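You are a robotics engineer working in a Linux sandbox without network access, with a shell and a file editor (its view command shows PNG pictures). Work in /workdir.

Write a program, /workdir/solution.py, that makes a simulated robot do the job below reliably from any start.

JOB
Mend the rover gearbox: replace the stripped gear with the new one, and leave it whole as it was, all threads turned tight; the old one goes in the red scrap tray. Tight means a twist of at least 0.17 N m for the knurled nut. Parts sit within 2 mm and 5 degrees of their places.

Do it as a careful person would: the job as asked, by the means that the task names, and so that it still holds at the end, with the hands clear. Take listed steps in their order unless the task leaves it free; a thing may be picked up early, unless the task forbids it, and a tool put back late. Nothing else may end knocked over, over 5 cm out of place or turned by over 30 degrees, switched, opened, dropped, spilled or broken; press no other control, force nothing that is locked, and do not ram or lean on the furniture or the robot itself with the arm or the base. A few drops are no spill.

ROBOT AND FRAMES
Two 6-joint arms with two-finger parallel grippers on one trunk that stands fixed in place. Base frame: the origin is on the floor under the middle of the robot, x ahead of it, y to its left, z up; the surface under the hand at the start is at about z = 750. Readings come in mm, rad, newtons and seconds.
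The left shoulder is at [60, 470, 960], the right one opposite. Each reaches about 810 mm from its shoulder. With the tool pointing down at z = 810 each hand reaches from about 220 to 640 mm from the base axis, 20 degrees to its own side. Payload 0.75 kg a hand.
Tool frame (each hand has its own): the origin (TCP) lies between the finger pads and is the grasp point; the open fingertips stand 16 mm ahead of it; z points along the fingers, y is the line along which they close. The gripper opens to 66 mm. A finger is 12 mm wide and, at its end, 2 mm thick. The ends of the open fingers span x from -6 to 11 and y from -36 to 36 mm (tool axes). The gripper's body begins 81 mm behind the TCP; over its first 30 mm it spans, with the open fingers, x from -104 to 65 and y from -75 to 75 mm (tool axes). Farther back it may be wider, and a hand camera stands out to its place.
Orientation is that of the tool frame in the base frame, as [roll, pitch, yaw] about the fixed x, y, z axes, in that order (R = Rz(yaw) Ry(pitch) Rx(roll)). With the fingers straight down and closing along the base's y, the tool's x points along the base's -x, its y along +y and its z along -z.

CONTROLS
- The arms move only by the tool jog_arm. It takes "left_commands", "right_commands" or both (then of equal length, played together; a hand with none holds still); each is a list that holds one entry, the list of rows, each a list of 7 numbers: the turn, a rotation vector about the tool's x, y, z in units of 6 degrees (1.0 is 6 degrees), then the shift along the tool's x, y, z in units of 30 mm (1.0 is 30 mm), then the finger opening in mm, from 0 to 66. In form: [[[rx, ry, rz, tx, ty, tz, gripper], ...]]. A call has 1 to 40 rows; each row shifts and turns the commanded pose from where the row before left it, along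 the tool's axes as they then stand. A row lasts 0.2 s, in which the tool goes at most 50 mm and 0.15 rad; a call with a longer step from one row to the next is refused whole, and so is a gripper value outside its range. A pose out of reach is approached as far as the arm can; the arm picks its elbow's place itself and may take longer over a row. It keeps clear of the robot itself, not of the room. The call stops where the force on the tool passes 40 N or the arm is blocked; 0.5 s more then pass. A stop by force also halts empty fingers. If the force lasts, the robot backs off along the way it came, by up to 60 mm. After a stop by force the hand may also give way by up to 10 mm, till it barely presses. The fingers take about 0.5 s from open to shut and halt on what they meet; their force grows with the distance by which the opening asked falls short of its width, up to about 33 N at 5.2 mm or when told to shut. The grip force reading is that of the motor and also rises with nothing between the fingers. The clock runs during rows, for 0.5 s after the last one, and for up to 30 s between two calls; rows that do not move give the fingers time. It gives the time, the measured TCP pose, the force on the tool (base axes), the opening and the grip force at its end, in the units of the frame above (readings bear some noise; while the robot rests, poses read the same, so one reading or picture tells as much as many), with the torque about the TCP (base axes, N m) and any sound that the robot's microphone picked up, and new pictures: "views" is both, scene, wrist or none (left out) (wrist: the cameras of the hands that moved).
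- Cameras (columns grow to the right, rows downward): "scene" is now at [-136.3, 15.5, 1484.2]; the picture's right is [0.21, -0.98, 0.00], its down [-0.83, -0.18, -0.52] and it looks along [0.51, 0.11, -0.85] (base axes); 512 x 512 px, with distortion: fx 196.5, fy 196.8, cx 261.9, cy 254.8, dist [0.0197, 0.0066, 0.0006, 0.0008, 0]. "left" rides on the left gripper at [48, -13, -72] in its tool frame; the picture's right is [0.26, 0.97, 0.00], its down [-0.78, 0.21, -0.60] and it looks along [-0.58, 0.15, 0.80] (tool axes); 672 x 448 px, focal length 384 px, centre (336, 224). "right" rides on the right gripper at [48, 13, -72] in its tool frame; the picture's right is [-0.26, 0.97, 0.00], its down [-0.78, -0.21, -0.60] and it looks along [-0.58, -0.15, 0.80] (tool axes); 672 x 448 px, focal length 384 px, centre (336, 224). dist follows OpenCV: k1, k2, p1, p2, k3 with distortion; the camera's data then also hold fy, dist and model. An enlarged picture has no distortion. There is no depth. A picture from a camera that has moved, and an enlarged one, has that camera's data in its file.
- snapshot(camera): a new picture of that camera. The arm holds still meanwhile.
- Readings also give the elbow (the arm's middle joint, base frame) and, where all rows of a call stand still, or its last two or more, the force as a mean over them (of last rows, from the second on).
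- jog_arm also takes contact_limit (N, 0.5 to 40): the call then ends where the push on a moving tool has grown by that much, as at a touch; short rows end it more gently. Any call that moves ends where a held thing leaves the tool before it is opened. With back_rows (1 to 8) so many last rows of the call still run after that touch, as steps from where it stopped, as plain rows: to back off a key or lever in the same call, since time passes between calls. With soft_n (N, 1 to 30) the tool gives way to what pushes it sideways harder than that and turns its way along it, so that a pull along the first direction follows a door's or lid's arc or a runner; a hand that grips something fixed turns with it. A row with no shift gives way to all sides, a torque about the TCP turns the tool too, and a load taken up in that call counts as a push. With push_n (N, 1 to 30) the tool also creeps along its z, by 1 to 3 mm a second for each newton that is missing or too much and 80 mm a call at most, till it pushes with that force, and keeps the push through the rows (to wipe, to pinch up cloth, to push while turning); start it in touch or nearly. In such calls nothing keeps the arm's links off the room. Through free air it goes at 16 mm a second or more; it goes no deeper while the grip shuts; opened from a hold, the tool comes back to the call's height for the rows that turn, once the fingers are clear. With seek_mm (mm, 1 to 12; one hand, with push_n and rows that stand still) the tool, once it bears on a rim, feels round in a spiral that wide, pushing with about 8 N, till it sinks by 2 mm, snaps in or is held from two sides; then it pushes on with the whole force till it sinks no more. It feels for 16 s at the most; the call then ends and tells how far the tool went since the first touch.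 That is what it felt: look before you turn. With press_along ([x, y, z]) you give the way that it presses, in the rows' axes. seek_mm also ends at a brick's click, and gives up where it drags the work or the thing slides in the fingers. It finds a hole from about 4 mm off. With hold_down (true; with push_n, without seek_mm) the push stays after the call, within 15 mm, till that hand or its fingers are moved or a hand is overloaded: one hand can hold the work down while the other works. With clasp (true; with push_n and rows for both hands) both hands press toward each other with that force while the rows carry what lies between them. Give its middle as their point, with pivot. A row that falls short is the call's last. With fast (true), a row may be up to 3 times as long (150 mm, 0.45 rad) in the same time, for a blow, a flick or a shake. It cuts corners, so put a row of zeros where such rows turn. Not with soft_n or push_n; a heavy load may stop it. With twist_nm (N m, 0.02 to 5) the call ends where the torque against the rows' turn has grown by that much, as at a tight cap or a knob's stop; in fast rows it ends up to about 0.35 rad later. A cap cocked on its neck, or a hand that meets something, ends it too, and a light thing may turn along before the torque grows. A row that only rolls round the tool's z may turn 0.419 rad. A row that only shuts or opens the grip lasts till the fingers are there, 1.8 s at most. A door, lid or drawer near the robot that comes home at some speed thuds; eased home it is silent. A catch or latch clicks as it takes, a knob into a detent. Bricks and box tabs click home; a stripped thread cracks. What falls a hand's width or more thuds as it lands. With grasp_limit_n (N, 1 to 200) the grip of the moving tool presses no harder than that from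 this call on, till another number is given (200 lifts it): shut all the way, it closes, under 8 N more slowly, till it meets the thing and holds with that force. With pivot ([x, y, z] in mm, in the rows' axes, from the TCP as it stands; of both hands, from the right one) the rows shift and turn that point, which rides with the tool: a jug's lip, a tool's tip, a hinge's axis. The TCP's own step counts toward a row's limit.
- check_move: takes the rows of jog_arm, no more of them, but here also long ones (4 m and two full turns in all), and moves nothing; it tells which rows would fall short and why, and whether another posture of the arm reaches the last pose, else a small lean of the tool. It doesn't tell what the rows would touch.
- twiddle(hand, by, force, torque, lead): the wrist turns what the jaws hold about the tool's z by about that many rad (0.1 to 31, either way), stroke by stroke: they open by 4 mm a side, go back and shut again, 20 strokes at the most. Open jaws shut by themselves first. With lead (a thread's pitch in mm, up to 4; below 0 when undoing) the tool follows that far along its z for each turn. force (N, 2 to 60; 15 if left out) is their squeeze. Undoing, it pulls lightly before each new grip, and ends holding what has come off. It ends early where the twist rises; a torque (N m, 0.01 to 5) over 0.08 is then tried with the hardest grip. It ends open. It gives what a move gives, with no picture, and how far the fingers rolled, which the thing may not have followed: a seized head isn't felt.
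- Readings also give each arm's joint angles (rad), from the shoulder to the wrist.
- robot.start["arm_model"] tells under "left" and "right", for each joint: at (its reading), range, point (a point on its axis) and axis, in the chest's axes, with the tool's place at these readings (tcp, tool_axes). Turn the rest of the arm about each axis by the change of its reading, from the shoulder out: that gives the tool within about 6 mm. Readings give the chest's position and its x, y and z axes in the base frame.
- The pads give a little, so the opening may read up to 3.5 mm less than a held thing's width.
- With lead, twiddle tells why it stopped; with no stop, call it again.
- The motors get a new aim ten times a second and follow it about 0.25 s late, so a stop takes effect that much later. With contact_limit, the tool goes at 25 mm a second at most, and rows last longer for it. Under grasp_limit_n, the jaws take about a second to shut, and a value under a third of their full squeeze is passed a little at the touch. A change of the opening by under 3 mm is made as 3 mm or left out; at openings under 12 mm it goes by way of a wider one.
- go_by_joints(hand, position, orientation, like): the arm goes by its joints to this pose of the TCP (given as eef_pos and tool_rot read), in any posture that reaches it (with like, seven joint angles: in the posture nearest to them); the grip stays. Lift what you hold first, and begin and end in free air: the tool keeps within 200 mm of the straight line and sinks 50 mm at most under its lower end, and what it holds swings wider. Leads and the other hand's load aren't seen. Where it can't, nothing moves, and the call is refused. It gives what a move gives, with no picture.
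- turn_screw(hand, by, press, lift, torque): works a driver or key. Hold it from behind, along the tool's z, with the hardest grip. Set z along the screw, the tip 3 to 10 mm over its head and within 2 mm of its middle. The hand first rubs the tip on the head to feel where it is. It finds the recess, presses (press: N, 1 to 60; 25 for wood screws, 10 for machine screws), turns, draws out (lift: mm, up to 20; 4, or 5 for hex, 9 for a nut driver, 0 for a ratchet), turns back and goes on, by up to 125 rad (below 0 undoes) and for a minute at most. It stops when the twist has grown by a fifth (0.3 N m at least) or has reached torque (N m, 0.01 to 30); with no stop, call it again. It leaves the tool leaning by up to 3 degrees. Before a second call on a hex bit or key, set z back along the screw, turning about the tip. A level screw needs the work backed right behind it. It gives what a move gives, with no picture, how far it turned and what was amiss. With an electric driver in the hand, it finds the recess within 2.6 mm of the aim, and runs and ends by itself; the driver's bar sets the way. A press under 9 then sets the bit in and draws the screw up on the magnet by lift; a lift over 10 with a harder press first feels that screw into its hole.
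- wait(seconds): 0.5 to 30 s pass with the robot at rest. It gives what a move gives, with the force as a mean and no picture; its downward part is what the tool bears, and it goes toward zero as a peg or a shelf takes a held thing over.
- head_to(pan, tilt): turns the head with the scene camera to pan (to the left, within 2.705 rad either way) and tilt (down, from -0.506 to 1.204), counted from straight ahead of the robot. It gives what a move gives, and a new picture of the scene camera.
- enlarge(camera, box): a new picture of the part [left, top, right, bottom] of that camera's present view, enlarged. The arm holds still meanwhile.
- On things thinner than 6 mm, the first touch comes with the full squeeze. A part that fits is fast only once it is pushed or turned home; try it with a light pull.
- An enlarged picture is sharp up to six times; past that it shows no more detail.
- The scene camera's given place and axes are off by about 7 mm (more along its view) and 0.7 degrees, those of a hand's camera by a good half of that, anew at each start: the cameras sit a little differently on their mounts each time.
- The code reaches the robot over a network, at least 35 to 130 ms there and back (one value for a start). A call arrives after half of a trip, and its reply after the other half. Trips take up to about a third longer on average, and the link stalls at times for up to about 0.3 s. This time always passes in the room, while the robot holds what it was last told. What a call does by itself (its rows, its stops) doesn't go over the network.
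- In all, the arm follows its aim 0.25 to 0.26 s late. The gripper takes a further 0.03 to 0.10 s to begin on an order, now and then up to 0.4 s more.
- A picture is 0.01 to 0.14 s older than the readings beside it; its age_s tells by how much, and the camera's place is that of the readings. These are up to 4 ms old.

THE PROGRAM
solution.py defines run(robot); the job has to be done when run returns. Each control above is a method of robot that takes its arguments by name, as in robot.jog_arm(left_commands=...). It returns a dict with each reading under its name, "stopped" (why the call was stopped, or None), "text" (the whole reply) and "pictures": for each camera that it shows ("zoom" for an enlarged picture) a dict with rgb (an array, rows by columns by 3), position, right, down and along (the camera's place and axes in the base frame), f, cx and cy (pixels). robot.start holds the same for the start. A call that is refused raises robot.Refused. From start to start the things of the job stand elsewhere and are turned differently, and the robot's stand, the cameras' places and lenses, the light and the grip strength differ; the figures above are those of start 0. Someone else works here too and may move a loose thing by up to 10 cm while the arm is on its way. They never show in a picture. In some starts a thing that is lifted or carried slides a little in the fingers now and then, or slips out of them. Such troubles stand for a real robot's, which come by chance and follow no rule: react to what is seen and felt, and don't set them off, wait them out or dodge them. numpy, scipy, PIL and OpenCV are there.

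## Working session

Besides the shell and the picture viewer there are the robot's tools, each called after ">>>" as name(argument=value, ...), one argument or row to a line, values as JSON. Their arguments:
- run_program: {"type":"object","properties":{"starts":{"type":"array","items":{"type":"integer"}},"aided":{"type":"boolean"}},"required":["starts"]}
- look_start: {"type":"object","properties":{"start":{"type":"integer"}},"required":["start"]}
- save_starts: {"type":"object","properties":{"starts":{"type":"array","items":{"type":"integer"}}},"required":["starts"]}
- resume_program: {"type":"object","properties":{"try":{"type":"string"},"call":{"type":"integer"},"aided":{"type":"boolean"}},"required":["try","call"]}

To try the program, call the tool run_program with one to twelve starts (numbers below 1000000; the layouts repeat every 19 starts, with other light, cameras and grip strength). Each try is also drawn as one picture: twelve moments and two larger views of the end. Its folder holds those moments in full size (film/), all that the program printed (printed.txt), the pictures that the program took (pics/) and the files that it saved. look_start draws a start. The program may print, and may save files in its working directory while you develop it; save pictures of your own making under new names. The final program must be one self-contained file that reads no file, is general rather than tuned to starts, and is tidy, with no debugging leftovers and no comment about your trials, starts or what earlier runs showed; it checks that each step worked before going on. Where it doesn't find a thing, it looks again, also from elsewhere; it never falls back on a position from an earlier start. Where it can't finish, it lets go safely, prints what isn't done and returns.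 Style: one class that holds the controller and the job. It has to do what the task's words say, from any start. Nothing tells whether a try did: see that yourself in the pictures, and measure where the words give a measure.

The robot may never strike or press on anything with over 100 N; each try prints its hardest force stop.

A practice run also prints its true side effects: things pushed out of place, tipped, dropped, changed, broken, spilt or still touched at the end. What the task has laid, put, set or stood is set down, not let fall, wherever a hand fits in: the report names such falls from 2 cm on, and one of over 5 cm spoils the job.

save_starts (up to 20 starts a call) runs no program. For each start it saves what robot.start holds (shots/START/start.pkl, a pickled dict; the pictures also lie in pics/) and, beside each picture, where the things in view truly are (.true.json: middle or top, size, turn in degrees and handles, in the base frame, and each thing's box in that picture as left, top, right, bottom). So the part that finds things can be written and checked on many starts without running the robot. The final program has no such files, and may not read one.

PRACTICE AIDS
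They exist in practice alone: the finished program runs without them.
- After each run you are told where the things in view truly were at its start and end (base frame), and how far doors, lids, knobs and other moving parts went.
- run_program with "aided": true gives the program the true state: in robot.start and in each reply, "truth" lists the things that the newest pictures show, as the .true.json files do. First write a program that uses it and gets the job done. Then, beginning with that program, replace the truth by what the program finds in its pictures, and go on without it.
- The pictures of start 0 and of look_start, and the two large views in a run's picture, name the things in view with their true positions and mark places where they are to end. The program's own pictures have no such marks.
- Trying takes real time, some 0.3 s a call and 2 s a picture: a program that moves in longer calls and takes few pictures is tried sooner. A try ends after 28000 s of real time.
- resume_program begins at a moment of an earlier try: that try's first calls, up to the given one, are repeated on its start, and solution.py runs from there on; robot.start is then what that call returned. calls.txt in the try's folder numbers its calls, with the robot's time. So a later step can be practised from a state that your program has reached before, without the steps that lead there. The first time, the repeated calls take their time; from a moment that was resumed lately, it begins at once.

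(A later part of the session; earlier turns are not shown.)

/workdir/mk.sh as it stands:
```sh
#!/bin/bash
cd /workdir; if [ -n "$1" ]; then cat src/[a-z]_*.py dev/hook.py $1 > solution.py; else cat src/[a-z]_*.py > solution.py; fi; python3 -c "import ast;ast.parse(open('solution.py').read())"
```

```bash
cd /workdir; cat src/a_geom.py src/b_shapes.py
```

```text
"""Mend the rover gearbox: swap the stripped gear for the new one and close the box again.

Lengths are in mm. Places are given in the gearbox's own frame: the origin lies on the table under
the middle of the cover, y runs along the cover from the output gear to the motor, and z is up.
"""
from contextlib import suppress
from itertools import product
from types import SimpleNamespace

import cv2
import numpy as np
from scipy.linalg import block_diag
from scipy.spatial import ConvexHull
from scipy.spatial.transform import Rotation

# ---------------------------------------------------------------------------------- rigid motions

UP = np.array([0.0, 0.0, 1.0])


def frame(rotation=np.eye(3), place=(0, 0, 0)):
    pose = np.eye(4)
    pose[:3, :3], pose[:3, 3] = rotation, place
    return pose


def rotation_by(vector):
    return cv2.Rodrigues(np.array(vector, float))[0]


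def rotation_vector(pose):
    return Rotation.from_matrix(pose[:3, :3]).as_rotvec()


def motion(twist):
    """The pose for a rotation vector followed by a shift, six numbers in all."""
    return frame(rotation_by(twist[:3]), twist[3:])


def twist_of(pose):
    return np.r_[rotation_vector(pose), pose[:3, 3]]


def inverse(pose):
    return frame(pose[:3, :3].T, -pose[:3, :3].T @ pose[:3, 3])


def apply(pose, points):
    return np.asarray(points, float) @ pose[:3, :3].T + pose[:3, 3]


def shifted(pose, shift):
    return frame(pose[:3, :3], pose[:3, 3] + shift)


def upright(x, y, z=0.0, yaw=0.0):
    return frame(rotation_by(UP * yaw), (x, y, z))


def turned_about(point, angle):
    """The motion that turns about the line along z through a point."""
    return frame(place=point) @ upright(0, 0, 0, angle) @ frame(place=np.negative(point))


def pointing_down(place, yaw, lean=(0, 0, 0)):
    """A tool pose with the fingers down; at yaw 0 they close along y and the camera looks along x."""
    return frame(rotation_by(lean) @ rotation_by(UP * yaw) @ np.diag([-1.0, 1.0, -1.0]), place)


def yaw_of(pose):
    return np.arctan2(-pose[0, 1], pose[1, 1])


def tilt_of(pose):
    return np.arccos(min(1.0, abs(pose[2, 2])))


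def wrapped(angle, period=2 * np.pi):
    return (angle + period / 2) % period - period / 2


def spatial(pose):
    """The matrix that takes a small twist from a frame's own axes to those of its parent."""
    turn, matrix = pose[:3, :3], np.zeros((6, 6))
    matrix[:3, :3] = matrix[3:, 3:] = turn
    matrix[3:, :3] = np.cross(pose[:3, 3], turn.T).T
    return matrix


def moved_doubt(pose, doubt):
    return spatial(pose) @ doubt @ spatial(pose).T


def spread(turn, shift):
    """A covariance of a pose from the deviations of its turns and shifts (one or three of each)."""
    return np.diag(np.r_[np.ones(3) * turn, np.ones(3) * shift] ** 2)


def from_axes(axes, place):
    """The pose with these x, y and z axes, which may be rounded."""
    return frame(Rotation.from_matrix(np.array(axes, float).T).as_matrix(), place)


# ------------------------------------------------------------------------------------- kinematics

JOINTS = [0, 1, 3, 4, 5, 6]
WRIST_TO_TCP = 199.6
REACH = 605.0
STRAIGHT_ELBOW, STRAIGHT_WRIST = 0.45, 0.25
ROW_UNITS = np.repeat([np.radians(6), 30.0], 3)


def chain_of(model, chest):
    axes = np.array(model["axis"])[JOINTS]
    points = apply(chest, np.array(model["point"])[JOINTS])
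    return SimpleNamespace(
        axes=axes / np.linalg.norm(axes, axis=1, keepdims=True) @ chest[:3, :3].T, points=points,
        at=np.array(model["at"])[JOINTS], limits=np.array(model["range"])[JOINTS], shoulder=points[1],
        tool=chest @ from_axes(model["tool_axes"], model["tcp"]))


def forward(chain, joints):
    """The tool's pose in the base frame, and each joint's twist about the base's origin."""
    pose, twists = np.eye(4), np.zeros((6, 6))
    for k, (axis, point) in enumerate(zip(chain.axes, chain.points)):
        twists[:3, k], twists[3:, k] = pose[:3, :3] @ axis, pose[:3, :3] @ point + pose[:3, 3]
        turn = rotation_by(axis * (joints[k] - chain.at[k]))
        pose = pose @ frame(turn, point - turn @ point)
    twists[3:] = np.cross(twists[3:].T, twists[:3].T).T
    return pose @ chain.tool, twists


def backward(chain, goal):
    """The elbow-up joint angles for a tool pose in the base frame, or None if it is out of reach."""
    ray = goal[:3, 3] - WRIST_TO_TCP * goal[:3, 2] - chain.shoulder
    if np.linalg.norm(ray) > REACH:
        return None
    azimuth = np.arctan2(ray[1], ray[0])
    joints = np.array([azimuth * chain.axes[0, 2], 0.3, 1.3, 0.0, 1.5, 0.0])
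    joints[5] = wrapped(yaw_of(goal) - azimuth) * np.sign(chain.axes[5] @ -chain.tool[:3, 2])
    for _ in range(60):
        pose, twists = forward(chain, joints)
        step = np.linalg.solve(twists, twist_of(goal @ inverse(pose)))
        joints = joints + step / max(1.0, np.abs(step).max() / 0.15)
        if np.abs(step).max() < 1e-5:
            return joints
    return None


def likeness(postures, others):
    """How alike the arm's unmodelled joint errors are between postures, as their covariance."""
    apart = 2 * np.sin((np.atleast_2d(postures)[:, None] - others[None]) / 2) / [0.5, 0.4, 0.6, 0.5, 0.6, 3.0]
    return 0.004 ** 2 * np.exp(-0.5 * (apart ** 2).sum(2))


# ----------------------------------------------------------------------------------------- shapes
# An edge point is a row of nine numbers: its place, its tangent, and the change of colour expected
# from the left of the tangent (the inside of an outline that runs anticlockwise) to its right.
# A solid is convex, and is given by the rows (normal, offset) of its faces.

ANY, DARK, LIGHT = (0, 0, 0), (0.58, 0.58, 0.58), (-0.58, -0.58, -0.58)
GREEN, RED = (0.5, -0.8, 0.3), (-0.5, 0.6, 0.6)


def line(start, end, count, cue=ANY):
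    start, way = np.array(start, float), np.subtract(end, start)
    along = (np.arange(count)[:, None] + 0.5) / count
    return np.c_[start + way * along, np.tile(np.r_[way / np.linalg.norm(way), cue], (count, 1))]


def circle(y, z, radius, count, cue=ANY, x=0.0):
    angle = (np.arange(count) + 0.5) * 2 * np.pi / count
    cos, sin = np.cos(angle), np.sin(angle)
    return np.c_[x + radius * cos, y + radius * sin, z + 0 * cos, -sin, cos, np.tile(np.r_[0, cue], (count, 1))]


def rectangle(half_x, half_y, z, pitch, cue=ANY, corner=0.0):
    x, y = half_x - corner, half_y - corner
    sides = [((half_x, -y), (half_x, y)), ((x, half_y), (-x, half_y)),
             ((-half_x, y), (-half_x, -y)), ((-x, -half_y), (x, -half_y))]
    return np.vstack([line((*a, z), (*b, z), int(np.hypot(*np.subtract(a, b)) / pitch), cue) for a, b in sides])


def on_each_tooth(*edges):
    return np.vstack([moved_edges(upright(0, 0, 0, angle), np.vstack(edges)) for angle in np.arange(0, 6.2, TOOTH)])


def flanks(z):
    return on_each_tooth(line((22, -1.7, z), (24.9, -0.4, z), 2), line((24.9, 0.4, z), (22, 1.7, z), 2))


def hull(points):
    return np.unique(ConvexHull(points).equations.round(6), axis=0)


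def corners(low, high):
    return np.array([(x, y, z) for x in (low[0], high[0]) for y in (low[1], high[1]) for z in (low[2], high[2])], float)


def block(half_x, half_y, bottom, top):
    return hull(corners((-half_x, -half_y, bottom), (half_x, half_y, top)))


def post(y, radius, bottom, top):
    return hull(np.vstack([circle(y, z, radius, 16)[:, :3] for z in (bottom, top)]))


def moved_edges(pose, edges):
    return np.c_[apply(pose, edges[:, :3]), edges[:, 3:6] @ pose[:3, :3].T, edges[:, 6:]]


def moved_solids(pose, solids, grown=0.0):
    return [solid @ inverse(pose) - (0, 0, 0, grown) for solid in solids]


def hidden(points, eye, solids):
    """Which of the points a solid hides from the eye."""
    result = np.zeros(len(points), bool)
    for solid in solids:
        outside = points @ solid[:, :3].T + solid[:, 3] + 0.4
        rate = (eye - points) @ solid[:, :3].T + 1e-9
        crossing = -outside / rate
        enters = np.where(rate < 0, crossing, 0).max(1)
        result |= np.where(rate > 0, crossing, 1).min(1) > np.maximum(enters, 0)
    return result


def distance_to(points, solids):
    """A lower bound on each point's distance from the solids."""
    return np.min([(points @ solid[:, :3].T + solid[:, 3]).max(1) for solid in solids], axis=0)


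def shape(edges, solids, lying=False, **more):
    return SimpleNamespace(edges=np.vstack(edges), solids=solids, lying=lying, **more)


def joined(placed):
    """One shape from pairs of a pose and a shape."""
    return shape([moved_edges(pose, part.edges) for pose, part in placed],
                 [solid for pose, part in placed for solid in moved_solids(pose, part.solids)])


def tipped(form, underside, tilt, grip):
    """A round part as it rests on the table with its top tipped towards -x. The pads take it at grip along its axis."""
    turn = frame(rotation_by((0, -tilt, 0)))
    edges = np.vstack([form.edges, moved_edges(frame(np.diag([1.0, -1.0, -1.0])), np.vstack(underside))])
    heights, pads = apply(turn, edges[:, :3])[:, 2], apply(turn, (0, 0, grip))
    pose = shifted(turn, (-pads[0], 0, -heights.min()))
    return shape([moved_edges(pose, edges)], moved_solids(pose, form.solids), round=True, lying=tilt < 3,
                 height=np.ptp(heights), width=form.width, opening=OPEN, grip=pads[2] - heights.min(), pad=3.0,
                 entry=0.0, period=2 * np.pi if tilt < 3 else TOOTH, ends=[pose, pose @ upright(0, 0, form.height)])


OPEN = 66.0
STUD_Y, AXLE_Y, IDLER_Y = 72.0, -20.0, 15.0
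GEAR_Z, COVER_Z, NUT_Z = 77.0, 89.2, 99.2
TOOTH = 2 * np.pi / 24
PAD_Z = 10.0
LEAFLET_X = 104.0

HOUSING = shape(
    [rectangle(40.05, 100.15, 1.0, 6, DARK, 10),
     rectangle(28.1, 84.1, 65.2, 6, ANY, 8), rectangle(28.1, 84.1, 59, 6, ANY, 8),
     circle(AXLE_Y, 77, 8.2, 20), circle(AXLE_Y, 97, 1.9, 10), circle(IDLER_Y, 95, 1.9, 10)]
    + [circle(y, z, radius, count) for y in (STUD_Y, -STUD_Y)
       for z, radius, count in ((89.2, 6.2, 16), (106.5, 2.2, 10))],
    [block(40, 100, 0, 5), block(28, 84, 59, 65.2), block(20, 70, 5, 59), post(IDLER_Y, 21, 66, 77),
     post(STUD_Y, 7, 65, 89), post(-STUD_Y, 7, 65, 89)])
TRAY = shape([rectangle(59.7, 49.7, 29.8, 5), rectangle(59.7, 49.7, 0.3, 5, RED)], [block(59.7, 49.7, 0, 29.8)],
             round=False, half=(60, 50), height=30.0, period=np.pi)
TRAY_FLOOR = 4.0
TRAY_WALLS = [hull(corners(low, (60, 50, 30)) * (side, side, 1))
              for low in ((55, -50, 0), (-60, 45, 0)) for side in (-1, 1)]

# A part is held across its width, with the pads at the height "grip" and its axis at the tool's x = "pad".
# It looks the same after a turn by "period", and meets its pins when it is "entry" above its seat.
COVER = shape(
    [rectangle(26, 84, 10, 4.5, GREEN), rectangle(26, 84, 0.2, 4.5, GREEN), circle(IDLER_Y, 10, 3.45, 12, DARK),
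     circle(AXLE_Y, 10, 8.4, 24), circle(STUD_Y, 10, 3.3, 10, DARK), circle(-STUD_Y, 10, 3.3, 10, DARK)],
    [block(26, 84, 0, 10)], round=False, half=(26, 84),
    height=10.0, width=52.0, opening=OPEN, grip=7.5, pad=3.5, period=2 * np.pi, entry=23.0)
NUT = shape([circle(0, 14, 11.55, 36), circle(0, 12.85, 12.6, 36), circle(0, 14, 3.28, 18)],
            [post(0, 12.5, 3.5, 12.5), post(0, 8.5, 0, 13.9)],
            round=True, height=14.0, width=25.0, opening=45.0, grip=10.0, pad=3.0, period=TOOTH, entry=7.5)
HUB = shape([circle(0, 35, 7.35, 28), circle(0, 34.3, 8.05, 28), circle(0, 35, 3.1, 18, DARK)], [post(0, 8, 0, 34)])
GEAR = shape([HUB.edges, circle(0, 10, 20.9, 36, LIGHT), circle(0, 10, 21.55, 36, DARK), flanks(9.8)],
             [*HUB.solids, post(0, 25, 0, 9.3)],
             round=True, height=35.0, width=16.0, opening=36.0, grip=27.0, pad=2.5, period=TOOTH, entry=20.0)

# How a nut or a gear may lie after a fall. The edges that show then are given for the part turned over.
COLLAR = [circle(0, 0, 3.28, 18), circle(0, 0, 8.12, 24), circle(0, -0.52, 8.87, 24),
          circle(0, -2.93, 11.55, 36), circle(0, -4.08, 12.6, 36)]
GEAR_BACK = [circle(0, 0, 3.1, 18, DARK), circle(0, 0, 20.9, 36), flanks(-0.2),
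             on_each_tooth(*[line((24.9, y, -9), (24.9, y, -1), 2) for y in (-0.4, 0.4)]),
             circle(0, -10.3, 8, 28), *[line((0, y, -33), (0, y, -11), 20) for y in (-8, 8)]]
NUT.tipped = [tipped(NUT, COLLAR, np.pi, 3.5), tipped(NUT, COLLAR, np.pi / 2, 8.5)]
GEAR.tipped = [tipped(GEAR, GEAR_BACK, 2.17, 25)]
COVER.tipped = TRAY.tipped = []


def finger_edges(gap):
    """The outline of both fingers as the hand's camera sees it, in the tool frame."""
    edges = []
    for side in (-1, 1):
        far, tip, pad, back, near = (np.array([x, side * (gap / 2 + y), z]) for x, y, z in (
            (-18.13, 4.7, -30), (-1.33, 0, 15.7), (8.34, 0, 16), (8.34, 2.06, 16), (14.67, 15.4, -15)))
        for start, end, count in ((far, tip, 22), (tip, pad, 12), (back, near, 22)):
            edges.append(line(*(start, end)[::-side], count, DARK)[1:-1])
    return np.vstack(edges)


def finger_corners(gap):
    """The corners of each finger and of its carrier, in the tool frame."""
    finger = np.vstack([corners((-1.4, 0, 16), (8.4, 2.1, 16)), corners((-29, 0, -60), (24, 35, -60))])
    carrier = corners((-29, 0, -81), (27, 38, -43))
    return [(piece + (0, gap / 2, 0)) * (1, side, 1) for side in (-1, 1) for piece in (finger, carrier)]


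def hand_points(gap):
    """Points that fill the fingers, the camera and the underside of the gripper's body, in the tool frame."""
    pieces = finger_corners(gap) + [corners((25, -40, -81), (68, 40, -58)), corners((-104, -75, -86), (65, 75, -81))]
    grid = np.mgrid[-100:68:9, -72:73:9, -82:16:8].reshape(3, -1).T
    return np.vstack(pieces + [grid[distance_to(grid, [hull(piece) for piece in pieces]) < 0]])


def holding(form, lean, turn=0.0):
    """A part's pose in the frame of a tool that holds it, leaning about the line along which it closes."""
    pads = upright(0, 0, form.grip, turn) @ pointing_down((0, 0, 0), 0, (0, -lean, 0))
    return inverse(pads @ frame(place=(-form.pad, 0, -PAD_Z)))


def camera_mount(side):
    axes = [(0.256 * side, 0.9667, 0), (-0.7756, 0.2055 * side, -0.5968), (-0.577, 0.1527 * side, 0.8023)]
    return from_axes(axes, (48.4, -12.7 * side, -72.8))
```

```bash
cd /workdir; cat src/c_vision.py
```

```text
# ----------------------------------------------------------------------------------------- vision


def blur_of(rgb):
    """The variance of a picture's blur, from how much its strongest edges soften when it is blurred further."""
    blurred = [cv2.GaussianBlur(rgb.mean(2), (0, 0), width) for width in (0.7, 2.0)]
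    fine, coarse = (cv2.dilate(np.hypot(*np.gradient(grey)), np.ones((3, 3))) + 1e-3 for grey in blurred)
    ratio = max(1.2, np.median((fine / coarse)[coarse >= np.percentile(coarse, 98)]) ** 2)
    return (2.0 ** 2 - ratio * 0.7 ** 2) / (ratio - 1)


def toned(rgb):
    """A picture with its grain smoothed and with edges about equally sharp from any camera."""
    tone = cv2.GaussianBlur(np.sqrt(rgb + 6) * 16, (0, 0), 0.7)
    return tone + np.clip(blur_of(rgb) - 0.3, 0, 1.2) * (tone - cv2.GaussianBlur(tone, (0, 0), 1.5))


def view_of(picture, screens=()):
    """A picture made ready for measuring; screens are solids, in the camera's frame, that block the view."""
    rgb = picture["rgb"].astype(np.float32)
    white = np.percentile(rgb[::4, ::4].reshape(-1, 3), 90, axis=0)
    return SimpleNamespace(
        rgb=picture["rgb"], colour=cv2.GaussianBlur(rgb / white, (0, 0), 0.7), screens=list(screens),
        tone=toned(rgb), f=picture["f"], glare=(cv2.blur(rgb.min(2), (3, 3)) > 246).astype(np.float32),
        from_head=False, centre=np.array([picture["cx"], picture["cy"]]) - 0.5,
        size=np.array(rgb.shape[1::-1]),
        camera=from_axes([picture["right"], picture["down"], picture["along"]], picture["position"]))


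def project(view, points):
    return points[..., :2] / np.maximum(points[..., 2:], 1) * view.f + view.centre


def sample(image, pixels, border=cv2.BORDER_REPLICATE):
    return cv2.remap(image, pixels.astype(np.float32), None, cv2.INTER_LINEAR, borderMode=border)


def in_sight(view, pose, points, solids=()):
    """Which points of a shape with this pose in the camera's frame can be seen."""
    seen = apply(pose, points)
    pixels = project(view, seen)
    inside = (seen[:, 2] > 20) & (pixels > 4).all(1) & (pixels < view.size - 5).all(1)
    return inside & ~hidden(points, inverse(pose)[:3, 3], solids) & ~hidden(seen, np.zeros(3), view.screens)


def edge_pixels(view, pose, edges):
    """Where the edge points show, and the outward normals there."""
    pixels = project(view, apply(pose, edges[:, :3]))
    way = project(view, apply(pose, edges[:, :3] + 0.1 * edges[:, 3:6])) - pixels
    return pixels, way[:, ::-1] * (-1, 1) / (np.linalg.norm(way, axis=1, keepdims=True) + 1e-12)


def edge_candidates(view, pixels, normals, cues, reach):
    """The offsets and strengths of the four best steps in colour along each normal."""
    steps = np.arange(-reach - 1, reach + 1.01, 0.5)
    across = pixels[:, None] + steps[:, None] * normals[:, None]
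    profile = sum(sample(view.tone, across + k * normals[:, None, ::-1] * (1, -1)) for k in (-1.5, 0, 1.5)) / 3
    slope = (profile[:, 4:] - profile[:, :-4]) / 2
    slope = np.where(cues.any(1)[:, None], np.einsum("ntc,nc->nt", slope, cues), np.linalg.norm(slope, axis=2))
    before, at, after = slope[:, :-2], slope[:, 1:-1], slope[:, 2:]
    strength = np.where((at > before) & (at >= after) & (at > 2), at, 0)
    offset = steps[3:-3] + 0.25 * (before - after) / np.minimum(before - 2 * at + after, -1e-6)
    best = np.argsort(-strength, 1)[:, :4]
    strength = np.take_along_axis(strength, best, 1)
    return np.take_along_axis(offset, best, 1) * (strength > 0), strength


def fit_edges(view, part, start, expected, doubt):
    """Refine a shape's pose in the camera's frame; doubt is the covariance of the expected pose.
    Support counts the edge points that were found, share sets that against those that ought to show,
    and evidence is the support beyond what chance would give."""
    pose, stiffness = start, np.linalg.inv(doubt)
    for reach in (8, 5, 3, 2):
        edges = part.edges[in_sight(view, pose, part.edges[:, :3], part.solids)]
        if len(edges) < 8:
            return SimpleNamespace(pose=expected, support=0.0, share=0.0, evidence=0.0, merit=-np.inf,
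                                   information=0 * doubt)
        points, rows = edges[:, :3], np.arange(len(edges))
        pixels, normals = edge_pixels(view, pose, edges)
        offsets, strengths = edge_candidates(view, pixels, normals, edges[:, 6:], reach)
        for width in reach * np.array([0.6, 0.45, 0.3, 0.3]):
            seen = apply(pose, points)
            misses = offsets - ((project(view, seen) - pixels) * normals).sum(1)[:, None]
            weights = np.minimum(strengths / 10, 1) / (1 + (misses / width) ** 2) ** 2
            best = weights.argmax(1)
            misses, weights = misses[rows, best], weights[rows, best]
            pull = np.c_[normals, -(normals * seen[:, :2]).sum(1) / seen[:, 2]] * view.f / seen[:, 2:] @ pose[:3, :3]
            slopes = np.c_[np.cross(points, pull), pull]
            information = slopes.T @ (slopes * weights[:, None])
            strayed = twist_of(inverse(expected) @ pose)
            correction = np.linalg.solve(information + stiffness, slopes.T @ (weights * misses) - stiffness @ strayed)
            pose = pose @ motion(correction)
    showing = len(edges) - 0.7 * sample(view.glare, pixels[None])[0] @ (1 - weights)
    return SimpleNamespace(pose=pose, support=weights.sum(), share=weights.sum() / showing, information=information,
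                           evidence=weights.sum() - showing / 4,
                           merit=weights.sum() - strayed @ stiffness @ strayed / 2)


def scatter(doubt, count):
    return np.random.default_rng(count).multivariate_normal(np.zeros(6), doubt, count, method="eigh")


def best_fit(view, part, expected, doubt, starts=(), tries=24):
    """The best of many fits, begun at the given poses, round the expected one, and at last round the best so far.
    A gear's teeth are too much alike to begin with, so its hub is fitted first."""
    middle, near = expected, doubt
    if part is GEAR:
        hub = best_fit(view, HUB, expected, doubt, tries=tries)
        middle, near = hub.pose, np.linalg.inv(np.linalg.inv(doubt) + hub.information / 10)
    fits = [fit_edges(view, part, start, expected, doubt) for start in starts]
    for narrowing in (1, 0.4):
        fits += [fit_edges(view, part, middle @ motion(twist * narrowing), expected, doubt)
                 for twist in [np.zeros(6), *scatter(near, tries)]]
        best = max(fits, key=lambda fit: fit.merit)
        middle, tries = best.pose, tries // 2
    return best


def search_region(view, image, probes, votes, expected, doubt, keep=5):
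    """Poses at which the probes with a positive vote lie on the image's bright parts, and the others off them."""
    twists, lower = scatter(doubt, 3000) * 1.2, np.linalg.inv(doubt)
    for blur, narrowing in ((6, 0.35), (4, 0.2), (2, 0.1), (1, 0.05), (1, 0)):
        turned = probes @ Rotation.from_rotvec(twists[:, :3]).as_matrix().transpose(0, 2, 1) + twists[:, None, 3:]
        pixels = project(view, apply(expected, turned))
        values = sample(cv2.GaussianBlur(image, (0, 0), blur), pixels, cv2.BORDER_CONSTANT)
        scores = values @ votes / np.abs(votes).sum() - 0.001 * ((twists @ lower) * twists).sum(1)
        best = twists[np.argsort(-scores)[:40]]
        twists = np.vstack([best, np.repeat(best, 40, 0) + scatter(doubt, 1600) * narrowing])
    return [expected @ motion(twist) for twist in best[::40 // keep]]


def colouring(view, form):
    """From -1 to 1, how far each pixel has the green of the cover or the red of the tray."""
    red, green, blue = view.colour.transpose(2, 0, 1)
    own, other, least = (green, red, 0.12) if form is COVER else (red, green, 0.3)
    return np.clip(((own - np.maximum(other, blue)) / (own + 0.1) - least) * 15, -1, 1)


def material(view, pose):
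    """Whether the gear with this pose in the camera's frame is of brass or of white plastic."""
    points = np.vstack([circle(0, 35, 5.5, 12), circle(0, 10, 15, 24)])[:, :3]
    points = points[in_sight(view, pose, points)]
    if len(points) < 6:
        return None
    red, _, blue = np.median(sample(view.colour, project(view, apply(pose, points))[None])[0], axis=0)
    return "brass" if blue < 0.85 * red else "plastic"


def shows_bore(view, form, pose):
    """Whether a tipped part with this pose in the camera's frame is dark in the middle of its nearer end."""
    back, front = (pose @ end for end in form.ends)
    end = back if back[:3, 2] @ back[:3, 3] > 0 else front
    points = apply(end, np.vstack([np.zeros(3), circle(0, 0, 5.7, 12)[:, :3]]))
    grey = sample(view.colour, project(view, points)[None])[0].mean(1)
    return grey[0] < 0.65 * np.median(grey[1:])


def find_fingers(view, gap, mount, doubt):
    """Fit the fingers' outline, whose place in the picture tells how the camera sits on the hand."""
    edges, expected = finger_edges(gap), inverse(mount)
    _, normals = edge_pixels(view, expected, edges)
    rim = np.c_[normals * 1.2, 0 * normals[:, 0]] @ mount[:3, :3].T
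    dark = np.clip((0.42 - view.colour.max(2)) * 12, -1, 1)
    probes, votes = np.vstack([edges[:, :3] - rim, edges[:, :3] + rim]), np.repeat([1.0, -1.0], len(edges))
    starts = search_region(view, dark, probes, votes, expected, doubt)
    return best_fit(view, shape([edges], []), expected, doubt, starts)


def search_slab(view, form, expected, doubt, others=()):
    """Likely poses of the cover or the tray, from its colour; other solids may stand on it."""
    (x, y), z = form.half, form.height
    top = np.array([(a, b, z) for a in np.linspace(3 - x, x - 3, int(x / 5))
                    for b in np.linspace(3 - y, y - 3, int(y / 4.5))])
    probes = np.vstack([top] + [rectangle(x + margin, y + margin, z, 9)[:, :3] for margin in (4, 14)])
    eye = inverse(expected)[:3, 3]
    coloured = hidden(probes + (probes - eye) * 0.5, eye, form.solids) & ~hidden(probes, eye, others)
    votes = np.where(coloured, 1.0, -1.0)
    return search_region(view, colouring(view, form) * ~screened(view), probes, votes, expected, doubt)


def screened(view):
    """The pixels that the view's screens cover."""
    columns, rows = np.meshgrid(np.arange(4, view.size[0], 8), np.arange(4, view.size[1], 8))
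    rays = np.c_[(np.c_[columns.ravel(), rows.ravel()] - view.centre) / view.f, np.ones(rows.size)] * 500
    covered = hidden(rays, np.zeros(3), view.screens).reshape(rows.shape).astype(np.uint8)
    return cv2.resize(covered, tuple(view.size), interpolation=cv2.INTER_NEAREST) > 0


def plan_view(view, image, height, middle, half, step):
    """The image as it would look from above if all in it lay at this height, and each cell's place."""
    ticks = np.arange(-half, half + step / 2, step)
    places = np.dstack([*np.meshgrid(middle[0] + ticks, middle[1] + ticks, indexing="ij"),
                        np.full((len(ticks),) * 2, height)])
    return sample(image, project(view, apply(inverse(view.camera), places)), cv2.BORDER_CONSTANT), places


def patches(view, form, level, middle, half):
    """Rough poses of the patches that have the colour and about the size of the cover or the tray, best first."""
    plan, places = plan_view(view, colouring(view, form), level + form.height * 0.7, middle, half, 2.0)
    solid = cv2.morphologyEx((plan > 0).astype(np.uint8), cv2.MORPH_OPEN, np.ones((4, 4)))
    found = []
    for outline in cv2.findContours(solid, cv2.RETR_EXTERNAL, cv2.CHAIN_APPROX_SIMPLE)[0]:
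        (x, y), sides, angle = cv2.minAreaRect(places[outline[:, 0, 1], outline[:, 0, 0], :2].astype(np.float32))
        for turn in (0, 1):
            misfit = np.abs(np.log((np.roll(sides, turn) + 1) / 2.1 / form.half)).sum()
            if misfit < 0.9:
                found.append((misfit, upright(x, y, level, np.radians(angle) + turn * np.pi / 2)))
    return [pose for _, pose in sorted(found, key=lambda entry: entry[0])]


def bores(view, form, level, middle, half, count=10):
    """Rough poses of an upright nut or gear: the places that look most like a dark bore in a light face."""
    plan, places = plan_view(view, view.colour.min(2) * ~screened(view), level + form.height, middle, half, 1.0)
    plan = cv2.GaussianBlur(plan, (0, 0), 0.9)
    ring = np.zeros((13, 13), np.uint8)
    cv2.circle(ring, (6, 6), 6, 1)
    contrast = cv2.erode(plan, ring) - cv2.blur(plan, (3, 3))
    peaks = np.argwhere((contrast == cv2.dilate(contrast, np.ones((9, 9)))) & (contrast > 0.06))
    peaks = peaks[np.argsort(-contrast[tuple(peaks.T)])[:count]]
    return [upright(*places[row, column, :2], level) for row, column in peaks]


def lumps(view, form, middle, half, count=5):
    """Rough poses of a nut or gear that lies on its side: the places with the most edges in all directions."""
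    height = form.edges[:, 2].mean()
    plan, places = plan_view(view, view.colour.mean(2), height, middle, half, 1.5)
    free = plan_view(view, (~screened(view)).astype(np.float32), height, middle, half, 1.5)[0] > 0.99
    free = cv2.erode(free.astype(np.uint8), np.ones((11, 11)))
    edginess = cv2.cornerMinEigenVal(cv2.GaussianBlur(plan, (0, 0), 0.8), 7) * free
    edginess = cv2.GaussianBlur(np.sqrt(np.abs(edginess)), (0, 0), form.height / 5) * (places[..., 0] < LEAFLET_X)
    peaks = np.argwhere((edginess == cv2.dilate(edginess, np.ones((15, 15)))) & (edginess > 0.003))
    peaks = peaks[np.argsort(-edginess[tuple(peaks.T)])[:count]]
    return [upright(*places[row, column, :2]) for row, column in peaks]


def elbow_room(view, middle, half, step):
    """For places on the table, how far it is to the nearest spot that is not bare table."""
    grey = view.colour.mean(2)
    marked = np.abs(cv2.GaussianBlur(grey, (0, 0), 0.6) - cv2.GaussianBlur(grey, (0, 0), 3)) > 0.035
    bare = ~marked & (view.colour.min(2) > 0.6) & (np.ptp(view.colour, axis=2) < 0.12)
    plan, places = plan_view(view, bare.astype(np.float32), 0, middle, half, step)
    return cv2.distanceTransform(np.pad((plan > 0.9).astype(np.uint8), 1), cv2.DIST_L2, 5)[1:-1, 1:-1] * step, places
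```

```bash
cd /workdir; ./mk.sh; cp solution.py final_v3.py; diff final_v2.py solution.py; awk 'length>120' solution.py | wc -l; grep -n -E "open\(|pickle|truth|np\.load|imread" solution.py
```

```text
882c882,883
<         return best_fit(view, self.gearbox(), inverse(camera), doubt * 2, [start @ inverse(seat) for start in starts], 40)
---
>         starts = [start @ inverse(seat) for start in starts]
>         return best_fit(view, self.gearbox(), inverse(camera), doubt * 2, starts, 40)
0
```

>>> run_program(
  starts=[139,140,141,142,143,144,145,146,147,148,149,150],
)

```text
start 139: the program ran to its end; ended at 1026 s after 533 calls; force stops 0; side effects: none; picture: runs/045_start139/film.png
truly, at the start (base frame, mm): new gear middle [486.0, 166.0, 767.0], turned -156.0 degrees; gearbox cover middle [420.0, 95.0, 844.0], turned -90.0 degrees; knurled nut middle [420.0, 167.0, 856.0], turned -90.0 degrees; knurled nut middle [420.0, 23.0, 856.0], turned -90.0 degrees; stripped gear middle [422.0, 75.0, 844.0], turned -90.0 degrees; red scrap tray top [392.0, -80.0, 754.0], turned -27.0 degrees; red jumper lead middle [461.0, 297.0, 752.0]; scrap tray middle [392.0, -80.0, 765.0], turned -27.0 degrees; leaflet middle [664.0, 65.0, 883.0], turned -91.0 degrees; black jumper lead middle [405.0, 540.0, 752.0]
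truly, at the end (base frame, mm): double gear middle [420.0, 110.0, 827.0], turned -90.0 degrees; new gear middle [420.0, 76.0, 845.0], turned -31.0 degrees; gearbox cover middle [421.0, 95.0, 844.0], turned -90.0 degrees; knurled nut middle [420.0, 167.0, 856.0], turned -58.0 degrees; knurled nut middle [420.0, 23.0, 856.0], turned 62.0 degrees; stripped gear middle [391.0, -78.0, 771.0], turned -48.0 degrees; red scrap tray top [392.0, -80.0, 754.0], turned -27.0 degrees; black jumper lead middle [405.0, 540.0, 752.0]; red jumper lead middle [461.0, 297.0, 752.0]; scrap tray middle [392.0, -80.0, 765.0], turned -27.0 degrees
The gearbox is mended, and the old gear is in the scrap tray.

start 140: the program ran to its end; ended at 1046 s after 533 calls; force stops 0; side effects: none; picture: runs/045_start140/film.png
truly, at the start (base frame, mm): double gear middle [470.0, 110.0, 827.0], turned -90.0 degrees; new gear middle [346.0, 155.0, 767.0], turned -98.0 degrees; gearbox cover middle [470.0, 95.0, 844.0], turned -90.0 degrees; knurled nut middle [470.0, 167.0, 856.0], turned -90.0 degrees; knurled nut middle [470.0, 23.0, 856.0], turned -90.0 degrees; stripped gear middle [472.0, 75.0, 844.0], turned -90.0 degrees; red scrap tray top [395.0, -70.0, 754.0], turned 12.0 degrees; scrap tray middle [395.0, -70.0, 765.0], turned 12.0 degrees; red jumper lead middle [511.0, 297.0, 752.0]; black jumper lead middle [455.0, 540.0, 752.0]; leaflet middle [701.0, 57.0, 883.0], turned -95.0 degrees
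truly, at the end (base frame, mm): double gear middle [470.0, 110.0, 827.0], turned -90.0 degrees; new gear middle [470.0, 75.0, 844.0], turned -45.0 degrees; gearbox cover middle [470.0, 94.0, 844.0], turned -90.0 degrees; knurled nut middle [470.0, 167.0, 856.0], turned 72.0 degrees; knurled nut middle [470.0, 23.0, 856.0], turned 59.0 degrees; stripped gear middle [398.0, -70.0, 771.0], turned -101.0 degrees; red scrap tray top [395.0, -70.0, 754.0], turned 12.0 degrees; black jumper lead middle [455.0, 540.0, 752.0]; red jumper lead middle [511.0, 297.0, 752.0]; scrap tray middle [395.0, -70.0, 765.0], turned 12.0 degrees
Trying again: the cover slipped from the fingers.
Trying again: the cover slipped from the fingers.
The gearbox is mended, and the old gear is in the scrap tray.

start 141: the program ran to its end; ended at 1171 s after 621 calls; force stops 0; side effects: none; picture: runs/045_start141/film.png
truly, at the start (base frame, mm): double gear middle [370.0, 60.0, 827.0], turned -90.0 degrees; new gear middle [261.0, 12.0, 767.0], turned 133.0 degrees; gearbox cover middle [370.0, 45.0, 844.0], turned -90.0 degrees; knurled nut middle [370.0, 117.0, 856.0], turned -90.0 degrees; knurled nut middle [370.0, -27.0, 856.0], turned -90.0 degrees; stripped gear middle [372.0, 25.0, 844.0], turned -90.0 degrees; red scrap tray top [405.0, -158.0, 754.0], turned -120.0 degrees; scrap tray middle [405.0, -158.0, 765.0], turned -120.0 degrees; red jumper lead middle [411.0, 246.0, 752.0]; leaflet middle [613.0, 43.0, 883.0], turned -89.0 degrees; black jumper lead middle [355.0, 490.0, 752.0]
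truly, at the end (base frame, mm): double gear middle [370.0, 60.0, 827.0], turned -87.0 degrees; new gear middle [370.0, 25.0, 844.0], turned 163.0 degrees; gearbox cover middle [371.0, 44.0, 844.0], turned -90.0 degrees; knurled nut middle [370.0, 117.0, 856.0], turned 94.0 degrees; knurled nut middle [370.0, -27.0, 856.0], turned 21.0 degrees; stripped gear middle [407.0, -158.0, 771.0], turned -53.0 degrees; red scrap tray top [405.0, -158.0, 754.0], turned -120.0 degrees; black jumper lead middle [355.0, 490.0, 752.0]; red jumper lead middle [411.0, 246.0, 752.0]; scrap tray middle [405.0, -158.0, 765.0], turned -120.0 degrees
Trying again: the left nut is not where it was.
Trying again: the right nut has slid in the fingers.
Trying again: the right nut has slid in the fingers.
The gearbox is mended, and the old gear is in the scrap tray.

start 142: the program ran to its end; ended at 901 s after 462 calls; force stops 0; side effects: none; picture: runs/045_start142/film.png
truly, at the start (base frame, mm): double gear middle [470.0, 210.0, 827.0], turned -90.0 degrees; new gear middle [357.0, 139.0, 767.0], turned -179.0 degrees; gearbox cover middle [470.0, 195.0, 844.0], turned -90.0 degrees; knurled nut middle [470.0, 267.0, 856.0], turned -90.0 degrees; knurled nut middle [470.0, 123.0, 856.0], turned -90.0 degrees; stripped gear middle [472.0, 175.0, 844.0], turned -90.0 degrees; red scrap tray top [470.0, -7.0, 754.0], turned -108.0 degrees; scrap tray middle [470.0, -7.0, 765.0], turned -108.0 degrees; red jumper lead middle [511.0, 397.0, 752.0]; leaflet middle [682.0, 259.0, 883.0], turned -84.0 degrees; black jumper lead middle [455.0, 640.0, 752.0]
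truly, at the end (base frame, mm): double gear middle [470.0, 210.0, 827.0], turned -90.0 degrees; new gear middle [470.0, 176.0, 844.0], turned -137.0 degrees; gearbox cover middle [469.0, 195.0, 844.0], turned -90.0 degrees; knurled nut middle [470.0, 267.0, 856.0], turned 60.0 degrees; knurled nut middle [470.0, 123.0, 856.0], turned 45.0 degrees; stripped gear middle [474.0, -8.0, 771.0], turned -86.0 degrees; red scrap tray top [470.0, -7.0, 754.0], turned -108.0 degrees; red jumper lead middle [511.0, 397.0, 752.0]; black jumper lead middle [455.0, 640.0, 752.0]
The gearbox is mended, and the old gear is in the scrap tray.

start 143: the program ran to its end; ended at 1684 s after 654 calls; force stops 0; side effects: none; picture: runs/045_start143/film.png
truly, at the start (base frame, mm): double gear middle [470.0, 60.0, 827.0], turned -90.0 degrees; new gear middle [324.0, 51.0, 767.0], turned -65.0 degrees; gearbox cover middle [470.0, 45.0, 844.0], turned -90.0 degrees; knurled nut middle [470.0, 117.0, 856.0], turned -90.0 degrees; knurled nut middle [470.0, -27.0, 856.0], turned -90.0 degrees; stripped gear middle [472.0, 25.0, 844.0], turned -90.0 degrees; red scrap tray top [364.0, -172.0, 754.0], turned 45.0 degrees; scrap tray middle [364.0, -172.0, 765.0], turned 45.0 degrees; red jumper lead middle [511.0, 246.0, 752.0]
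truly, at the end (base frame, mm): double gear middle [470.0, 60.0, 827.0], turned -90.0 degrees; new gear middle [470.0, 25.0, 844.0], turned -60.0 degrees; gearbox cover middle [470.0, 44.0, 844.0], turned -90.0 degrees; knurled nut middle [470.0, 117.0, 856.0], turned 62.0 degrees; knurled nut middle [470.0, -27.0, 856.0], turned -127.0 degrees; stripped gear middle [366.0, -171.0, 771.0], turned -98.0 degrees; red scrap tray top [362.0, -175.0, 754.0], turned 47.0 degrees; black jumper lead middle [455.0, 490.0, 752.0]; scrap tray middle [362.0, -175.0, 765.0], turned 47.0 degrees; red jumper lead middle [511.0, 246.0, 752.0]
Trying again: the right nut slipped from the fingers.
Trying again: the right nut slipped from the fingers.
Trying again: the right nut has to be taken anew.
Trying again: the right nut is not where it was.
The gearbox is mended, and the old gear is in the scrap tray.

start 144: the program ran to its end; ended at 933 s after 477 calls; force stops 0; side effects: none; picture: runs/045_start144/film.png
truly, at the start (base frame, mm): double gear middle [420.0, 110.0, 827.0], turned -90.0 degrees; new gear middle [329.0, 54.0, 767.0], turned -94.0 degrees; gearbox cover middle [420.0, 95.0, 844.0], turned -90.0 degrees; knurled nut middle [420.0, 167.0, 856.0], turned -90.0 degrees; knurled nut middle [420.0, 23.0, 856.0], turned -90.0 degrees; stripped gear middle [422.0, 75.0, 844.0], turned -90.0 degrees; red scrap tray top [457.0, -97.0, 754.0], turned -90.0 degrees; scrap tray middle [457.0, -97.0, 765.0], turned -90.0 degrees; red jumper lead middle [461.0, 297.0, 752.0]; leaflet middle [631.0, 125.0, 883.0], turned -89.0 degrees; black jumper lead middle [405.0, 540.0, 752.0]
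truly, at the end (base frame, mm): double gear middle [420.0, 110.0, 827.0], turned -90.0 degrees; new gear middle [420.0, 76.0, 844.0], turned -119.0 degrees; gearbox cover middle [420.0, 96.0, 844.0], turned -90.0 degrees; knurled nut middle [420.0, 167.0, 856.0], turned 72.0 degrees; knurled nut middle [420.0, 23.0, 856.0], turned 59.0 degrees; stripped gear middle [460.0, -97.0, 771.0], turned -142.0 degrees; red scrap tray top [457.0, -97.0, 754.0], turned -90.0 degrees; black jumper lead middle [405.0, 540.0, 752.0]; red jumper lead middle [461.0, 297.0, 752.0]; scrap tray middle [457.0, -97.0, 765.0], turned -90.0 degrees
The gearbox is mended, and the old gear is in the scrap tray.

start 145: the program ran to its end; ended at 1060 s after 545 calls; force stops 0; side effects: none; picture: runs/045_start145/film.png
truly, at the start (base frame, mm): double gear middle [420.0, 60.0, 827.0], turned -90.0 degrees; new gear middle [378.0, 190.0, 767.0], turned -101.0 degrees; gearbox cover middle [420.0, 45.0, 844.0], turned -90.0 degrees; knurled nut middle [420.0, 117.0, 856.0], turned -90.0 degrees; knurled nut middle [420.0, -27.0, 856.0], turned -90.0 degrees; stripped gear middle [422.0, 25.0, 844.0], turned -90.0 degrees; red scrap tray top [405.0, -168.0, 754.0], turned -58.0 degrees; scrap tray middle [405.0, -168.0, 765.0], turned -58.0 degrees; red jumper lead middle [461.0, 246.0, 752.0]; leaflet middle [637.0, -17.0, 883.0], turned -85.0 degrees
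truly, at the end (base frame, mm): double gear middle [420.0, 60.0, 827.0], turned -87.0 degrees; new gear middle [420.0, 25.0, 844.0], turned -109.0 degrees; gearbox cover middle [420.0, 46.0, 844.0], turned -91.0 degrees; knurled nut middle [420.0, 117.0, 856.0], turned 69.0 degrees; knurled nut middle [420.0, -27.0, 856.0], turned 77.0 degrees; stripped gear middle [409.0, -170.0, 771.0], turned -97.0 degrees; red scrap tray top [405.0, -168.0, 754.0], turned -58.0 degrees; black jumper lead middle [405.0, 490.0, 752.0]; red jumper lead middle [461.0, 246.0, 752.0]; scrap tray middle [405.0, -168.0, 765.0], turned -58.0 degrees
Trying again: the right nut is not where it was.
The gearbox is mended, and the old gear is in the scrap tray.

start 146: the program ran to its end; ended at 1047 s after 530 calls; force stops 0; side effects: none; picture: runs/045_start146/film.png
truly, at the start (base frame, mm): double gear middle [420.0, 110.0, 827.0], turned -90.0 degrees; new gear middle [298.0, 51.0, 767.0], turned -118.0 degrees; gearbox cover middle [420.0, 95.0, 844.0], turned -90.0 degrees; knurled nut middle [420.0, 167.0, 856.0], turned -90.0 degrees; knurled nut middle [420.0, 23.0, 856.0], turned -90.0 degrees; stripped gear middle [422.0, 75.0, 844.0], turned -90.0 degrees; red scrap tray top [365.0, -110.0, 754.0], turned 132.0 degrees; scrap tray middle [365.0, -110.0, 765.0], turned 132.0 degrees; leaflet middle [620.0, 20.0, 883.0], turned -91.0 degrees; red jumper lead middle [461.0, 297.0, 752.0]
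truly, at the end (base frame, mm): double gear middle [420.0, 110.0, 827.0], turned -92.0 degrees; new gear middle [420.0, 75.0, 844.0], turned -105.0 degrees; gearbox cover middle [421.0, 94.0, 844.0], turned -90.0 degrees; knurled nut middle [420.0, 167.0, 856.0], turned 70.0 degrees; knurled nut middle [420.0, 23.0, 856.0], turned 59.0 degrees; stripped gear middle [368.0, -108.0, 771.0], turned -84.0 degrees; red scrap tray top [365.0, -110.0, 754.0], turned 132.0 degrees; black jumper lead middle [405.0, 540.0, 752.0]; red jumper lead middle [461.0, 297.0, 752.0]; scrap tray middle [365.0, -110.0, 765.0], turned 132.0 degrees
The gearbox is mended, and the old gear is in the scrap tray.

start 147: the program ran to its end; ended at 1116 s after 570 calls; force stops 0; side effects: none; picture: runs/045_start147/film.png
truly, at the start (base frame, mm): double gear middle [420.0, 110.0, 827.0], turned -90.0 degrees; new gear middle [342.0, 138.0, 767.0], turned -127.0 degrees; gearbox cover middle [420.0, 95.0, 844.0], turned -90.0 degrees; knurled nut middle [420.0, 167.0, 856.0], turned -90.0 degrees; knurled nut middle [420.0, 23.0, 856.0], turned -90.0 degrees; stripped gear middle [422.0, 75.0, 844.0], turned -90.0 degrees; red scrap tray top [361.0, -67.0, 754.0], turned 134.0 degrees; scrap tray middle [361.0, -67.0, 765.0], turned 134.0 degrees; red jumper lead middle [461.0, 296.0, 752.0]; black jumper lead middle [405.0, 540.0, 752.0]; leaflet middle [622.0, 77.0, 883.0], turned -93.0 degrees
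truly, at the end (base frame, mm): double gear middle [420.0, 110.0, 827.0], turned -90.0 degrees; new gear middle [420.0, 75.0, 844.0], turned -179.0 degrees; gearbox cover middle [420.0, 94.0, 844.0], turned -90.0 degrees; knurled nut middle [420.0, 167.0, 856.0], turned -124.0 degrees; knurled nut middle [420.0, 23.0, 856.0], turned 65.0 degrees; stripped gear middle [365.0, -63.0, 771.0], turned -83.0 degrees; red scrap tray top [361.0, -67.0, 754.0], turned 134.0 degrees; black jumper lead middle [405.0, 540.0, 752.0]; red jumper lead middle [461.0, 296.0, 752.0]; scrap tray middle [361.0, -67.0, 765.0], turned 134.0 degrees
Trying again: the left nut is not where it was.
Trying again: the left nut has to be taken anew.
The gearbox is mended, and the old gear is in the scrap tray.

start 148: the program ran to its end; ended at 945 s after 473 calls; force stops 0; side effects: none; picture: runs/045_start148/film.png
truly, at the start (base frame, mm): double gear middle [470.0, 110.0, 827.0], turned -90.0 degrees; new gear middle [391.0, 57.0, 767.0], turned 91.0 degrees; gearbox cover middle [470.0, 95.0, 844.0], turned -90.0 degrees; knurled nut middle [470.0, 167.0, 856.0], turned -90.0 degrees; knurled nut middle [470.0, 23.0, 856.0], turned -90.0 degrees; stripped gear middle [472.0, 75.0, 844.0], turned -90.0 degrees; red scrap tray top [391.0, -129.0, 754.0], turned -81.0 degrees; scrap tray middle [391.0, -129.0, 765.0], turned -81.0 degrees; red jumper lead middle [511.0, 297.0, 752.0]; leaflet middle [692.0, 132.0, 883.0], turned -81.0 degrees
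truly, at the end (base frame, mm): double gear middle [470.0, 110.0, 827.0], turned -90.0 degrees; new gear middle [470.0, 75.0, 844.0], turned 60.0 degrees; gearbox cover middle [470.0, 95.0, 844.0], turned -90.0 degrees; knurled nut middle [470.0, 167.0, 856.0], turned 53.0 degrees; knurled nut middle [470.0, 23.0, 856.0], turned -11.0 degrees; stripped gear middle [394.0, -129.0, 771.0], turned -118.0 degrees; red scrap tray top [391.0, -129.0, 754.0], turned -81.0 degrees; black jumper lead middle [455.0, 540.0, 752.0]; red jumper lead middle [511.0, 297.0, 752.0]; scrap tray middle [391.0, -129.0, 765.0], turned -81.0 degrees
The gearbox is mended, and the old gear is in the scrap tray.

start 149: the program ran to its end; ended at 897 s after 456 calls; force stops 0; side effects: none; picture: runs/045_start149/film.png
truly, at the start (base frame, mm): double gear middle [420.0, 110.0, 827.0], turned -90.0 degrees; new gear middle [308.0, 124.0, 767.0], turned -109.0 degrees; gearbox cover middle [420.0, 95.0, 844.0], turned -90.0 degrees; knurled nut middle [420.0, 167.0, 856.0], turned -90.0 degrees; knurled nut middle [420.0, 23.0, 856.0], turned -90.0 degrees; stripped gear middle [422.0, 75.0, 844.0], turned -90.0 degrees; red scrap tray top [372.0, -114.0, 754.0], turned -111.0 degrees; scrap tray middle [372.0, -114.0, 765.0], turned -111.0 degrees; red jumper lead middle [461.0, 296.0, 752.0]; leaflet middle [626.0, 86.0, 883.0], turned -88.0 degrees
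truly, at the end (base frame, mm): double gear middle [420.0, 110.0, 827.0], turned -90.0 degrees; new gear middle [420.0, 75.0, 844.0], turned -75.0 degrees; gearbox cover middle [421.0, 94.0, 844.0], turned -90.0 degrees; knurled nut middle [420.0, 167.0, 856.0], turned 47.0 degrees; knurled nut middle [420.0, 23.0, 856.0], turned 60.0 degrees; stripped gear middle [376.0, -116.0, 771.0], turned -89.0 degrees; red scrap tray top [372.0, -114.0, 754.0], turned -111.0 degrees; black jumper lead middle [405.0, 540.0, 752.0]; red jumper lead middle [461.0, 296.0, 752.0]; scrap tray middle [372.0, -114.0, 765.0], turned -111.0 degrees
The gearbox is mended, and the old gear is in the scrap tray.

start 150: the program ran to its end; ended at 1112 s after 518 calls; force stops 0; side effects: none; picture: runs/045_start150/film.png
truly, at the start (base frame, mm): double gear middle [370.0, 10.0, 827.0], turned -90.0 degrees; new gear middle [231.0, 14.0, 767.0], turned 154.0 degrees; gearbox cover middle [370.0, -5.0, 844.0], turned -90.0 degrees; knurled nut middle [370.0, 67.0, 856.0], turned -90.0 degrees; knurled nut middle [370.0, -77.0, 856.0], turned -90.0 degrees; stripped gear middle [372.0, -25.0, 844.0], turned -90.0 degrees; red scrap tray top [361.0, -239.0, 754.0], turned -86.0 degrees; scrap tray middle [361.0, -239.0, 765.0], turned -86.0 degrees; red jumper lead middle [411.0, 197.0, 752.0]; leaflet middle [612.0, -30.0, 883.0], turned -91.0 degrees
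truly, at the end (base frame, mm): double gear middle [370.0, 10.0, 827.0], turned -87.0 degrees; new gear middle [370.0, -24.0, 844.0], turned 44.0 degrees; gearbox cover middle [371.0, -5.0, 844.0], turned -90.0 degrees; knurled nut middle [370.0, 67.0, 856.0], turned 57.0 degrees; knurled nut middle [370.0, -77.0, 856.0], turned 153.0 degrees; stripped gear middle [365.0, -239.0, 771.0], turned -139.0 degrees; red scrap tray top [361.0, -239.0, 754.0], turned -86.0 degrees; black jumper lead middle [355.0, 440.0, 752.0]; scrap tray middle [361.0, -239.0, 765.0], turned -86.0 degrees; red jumper lead middle [411.0, 197.0, 752.0]
Trying again: the right nut slipped from the fingers.
The gearbox is mended, and the old gear is in the scrap tray.
```

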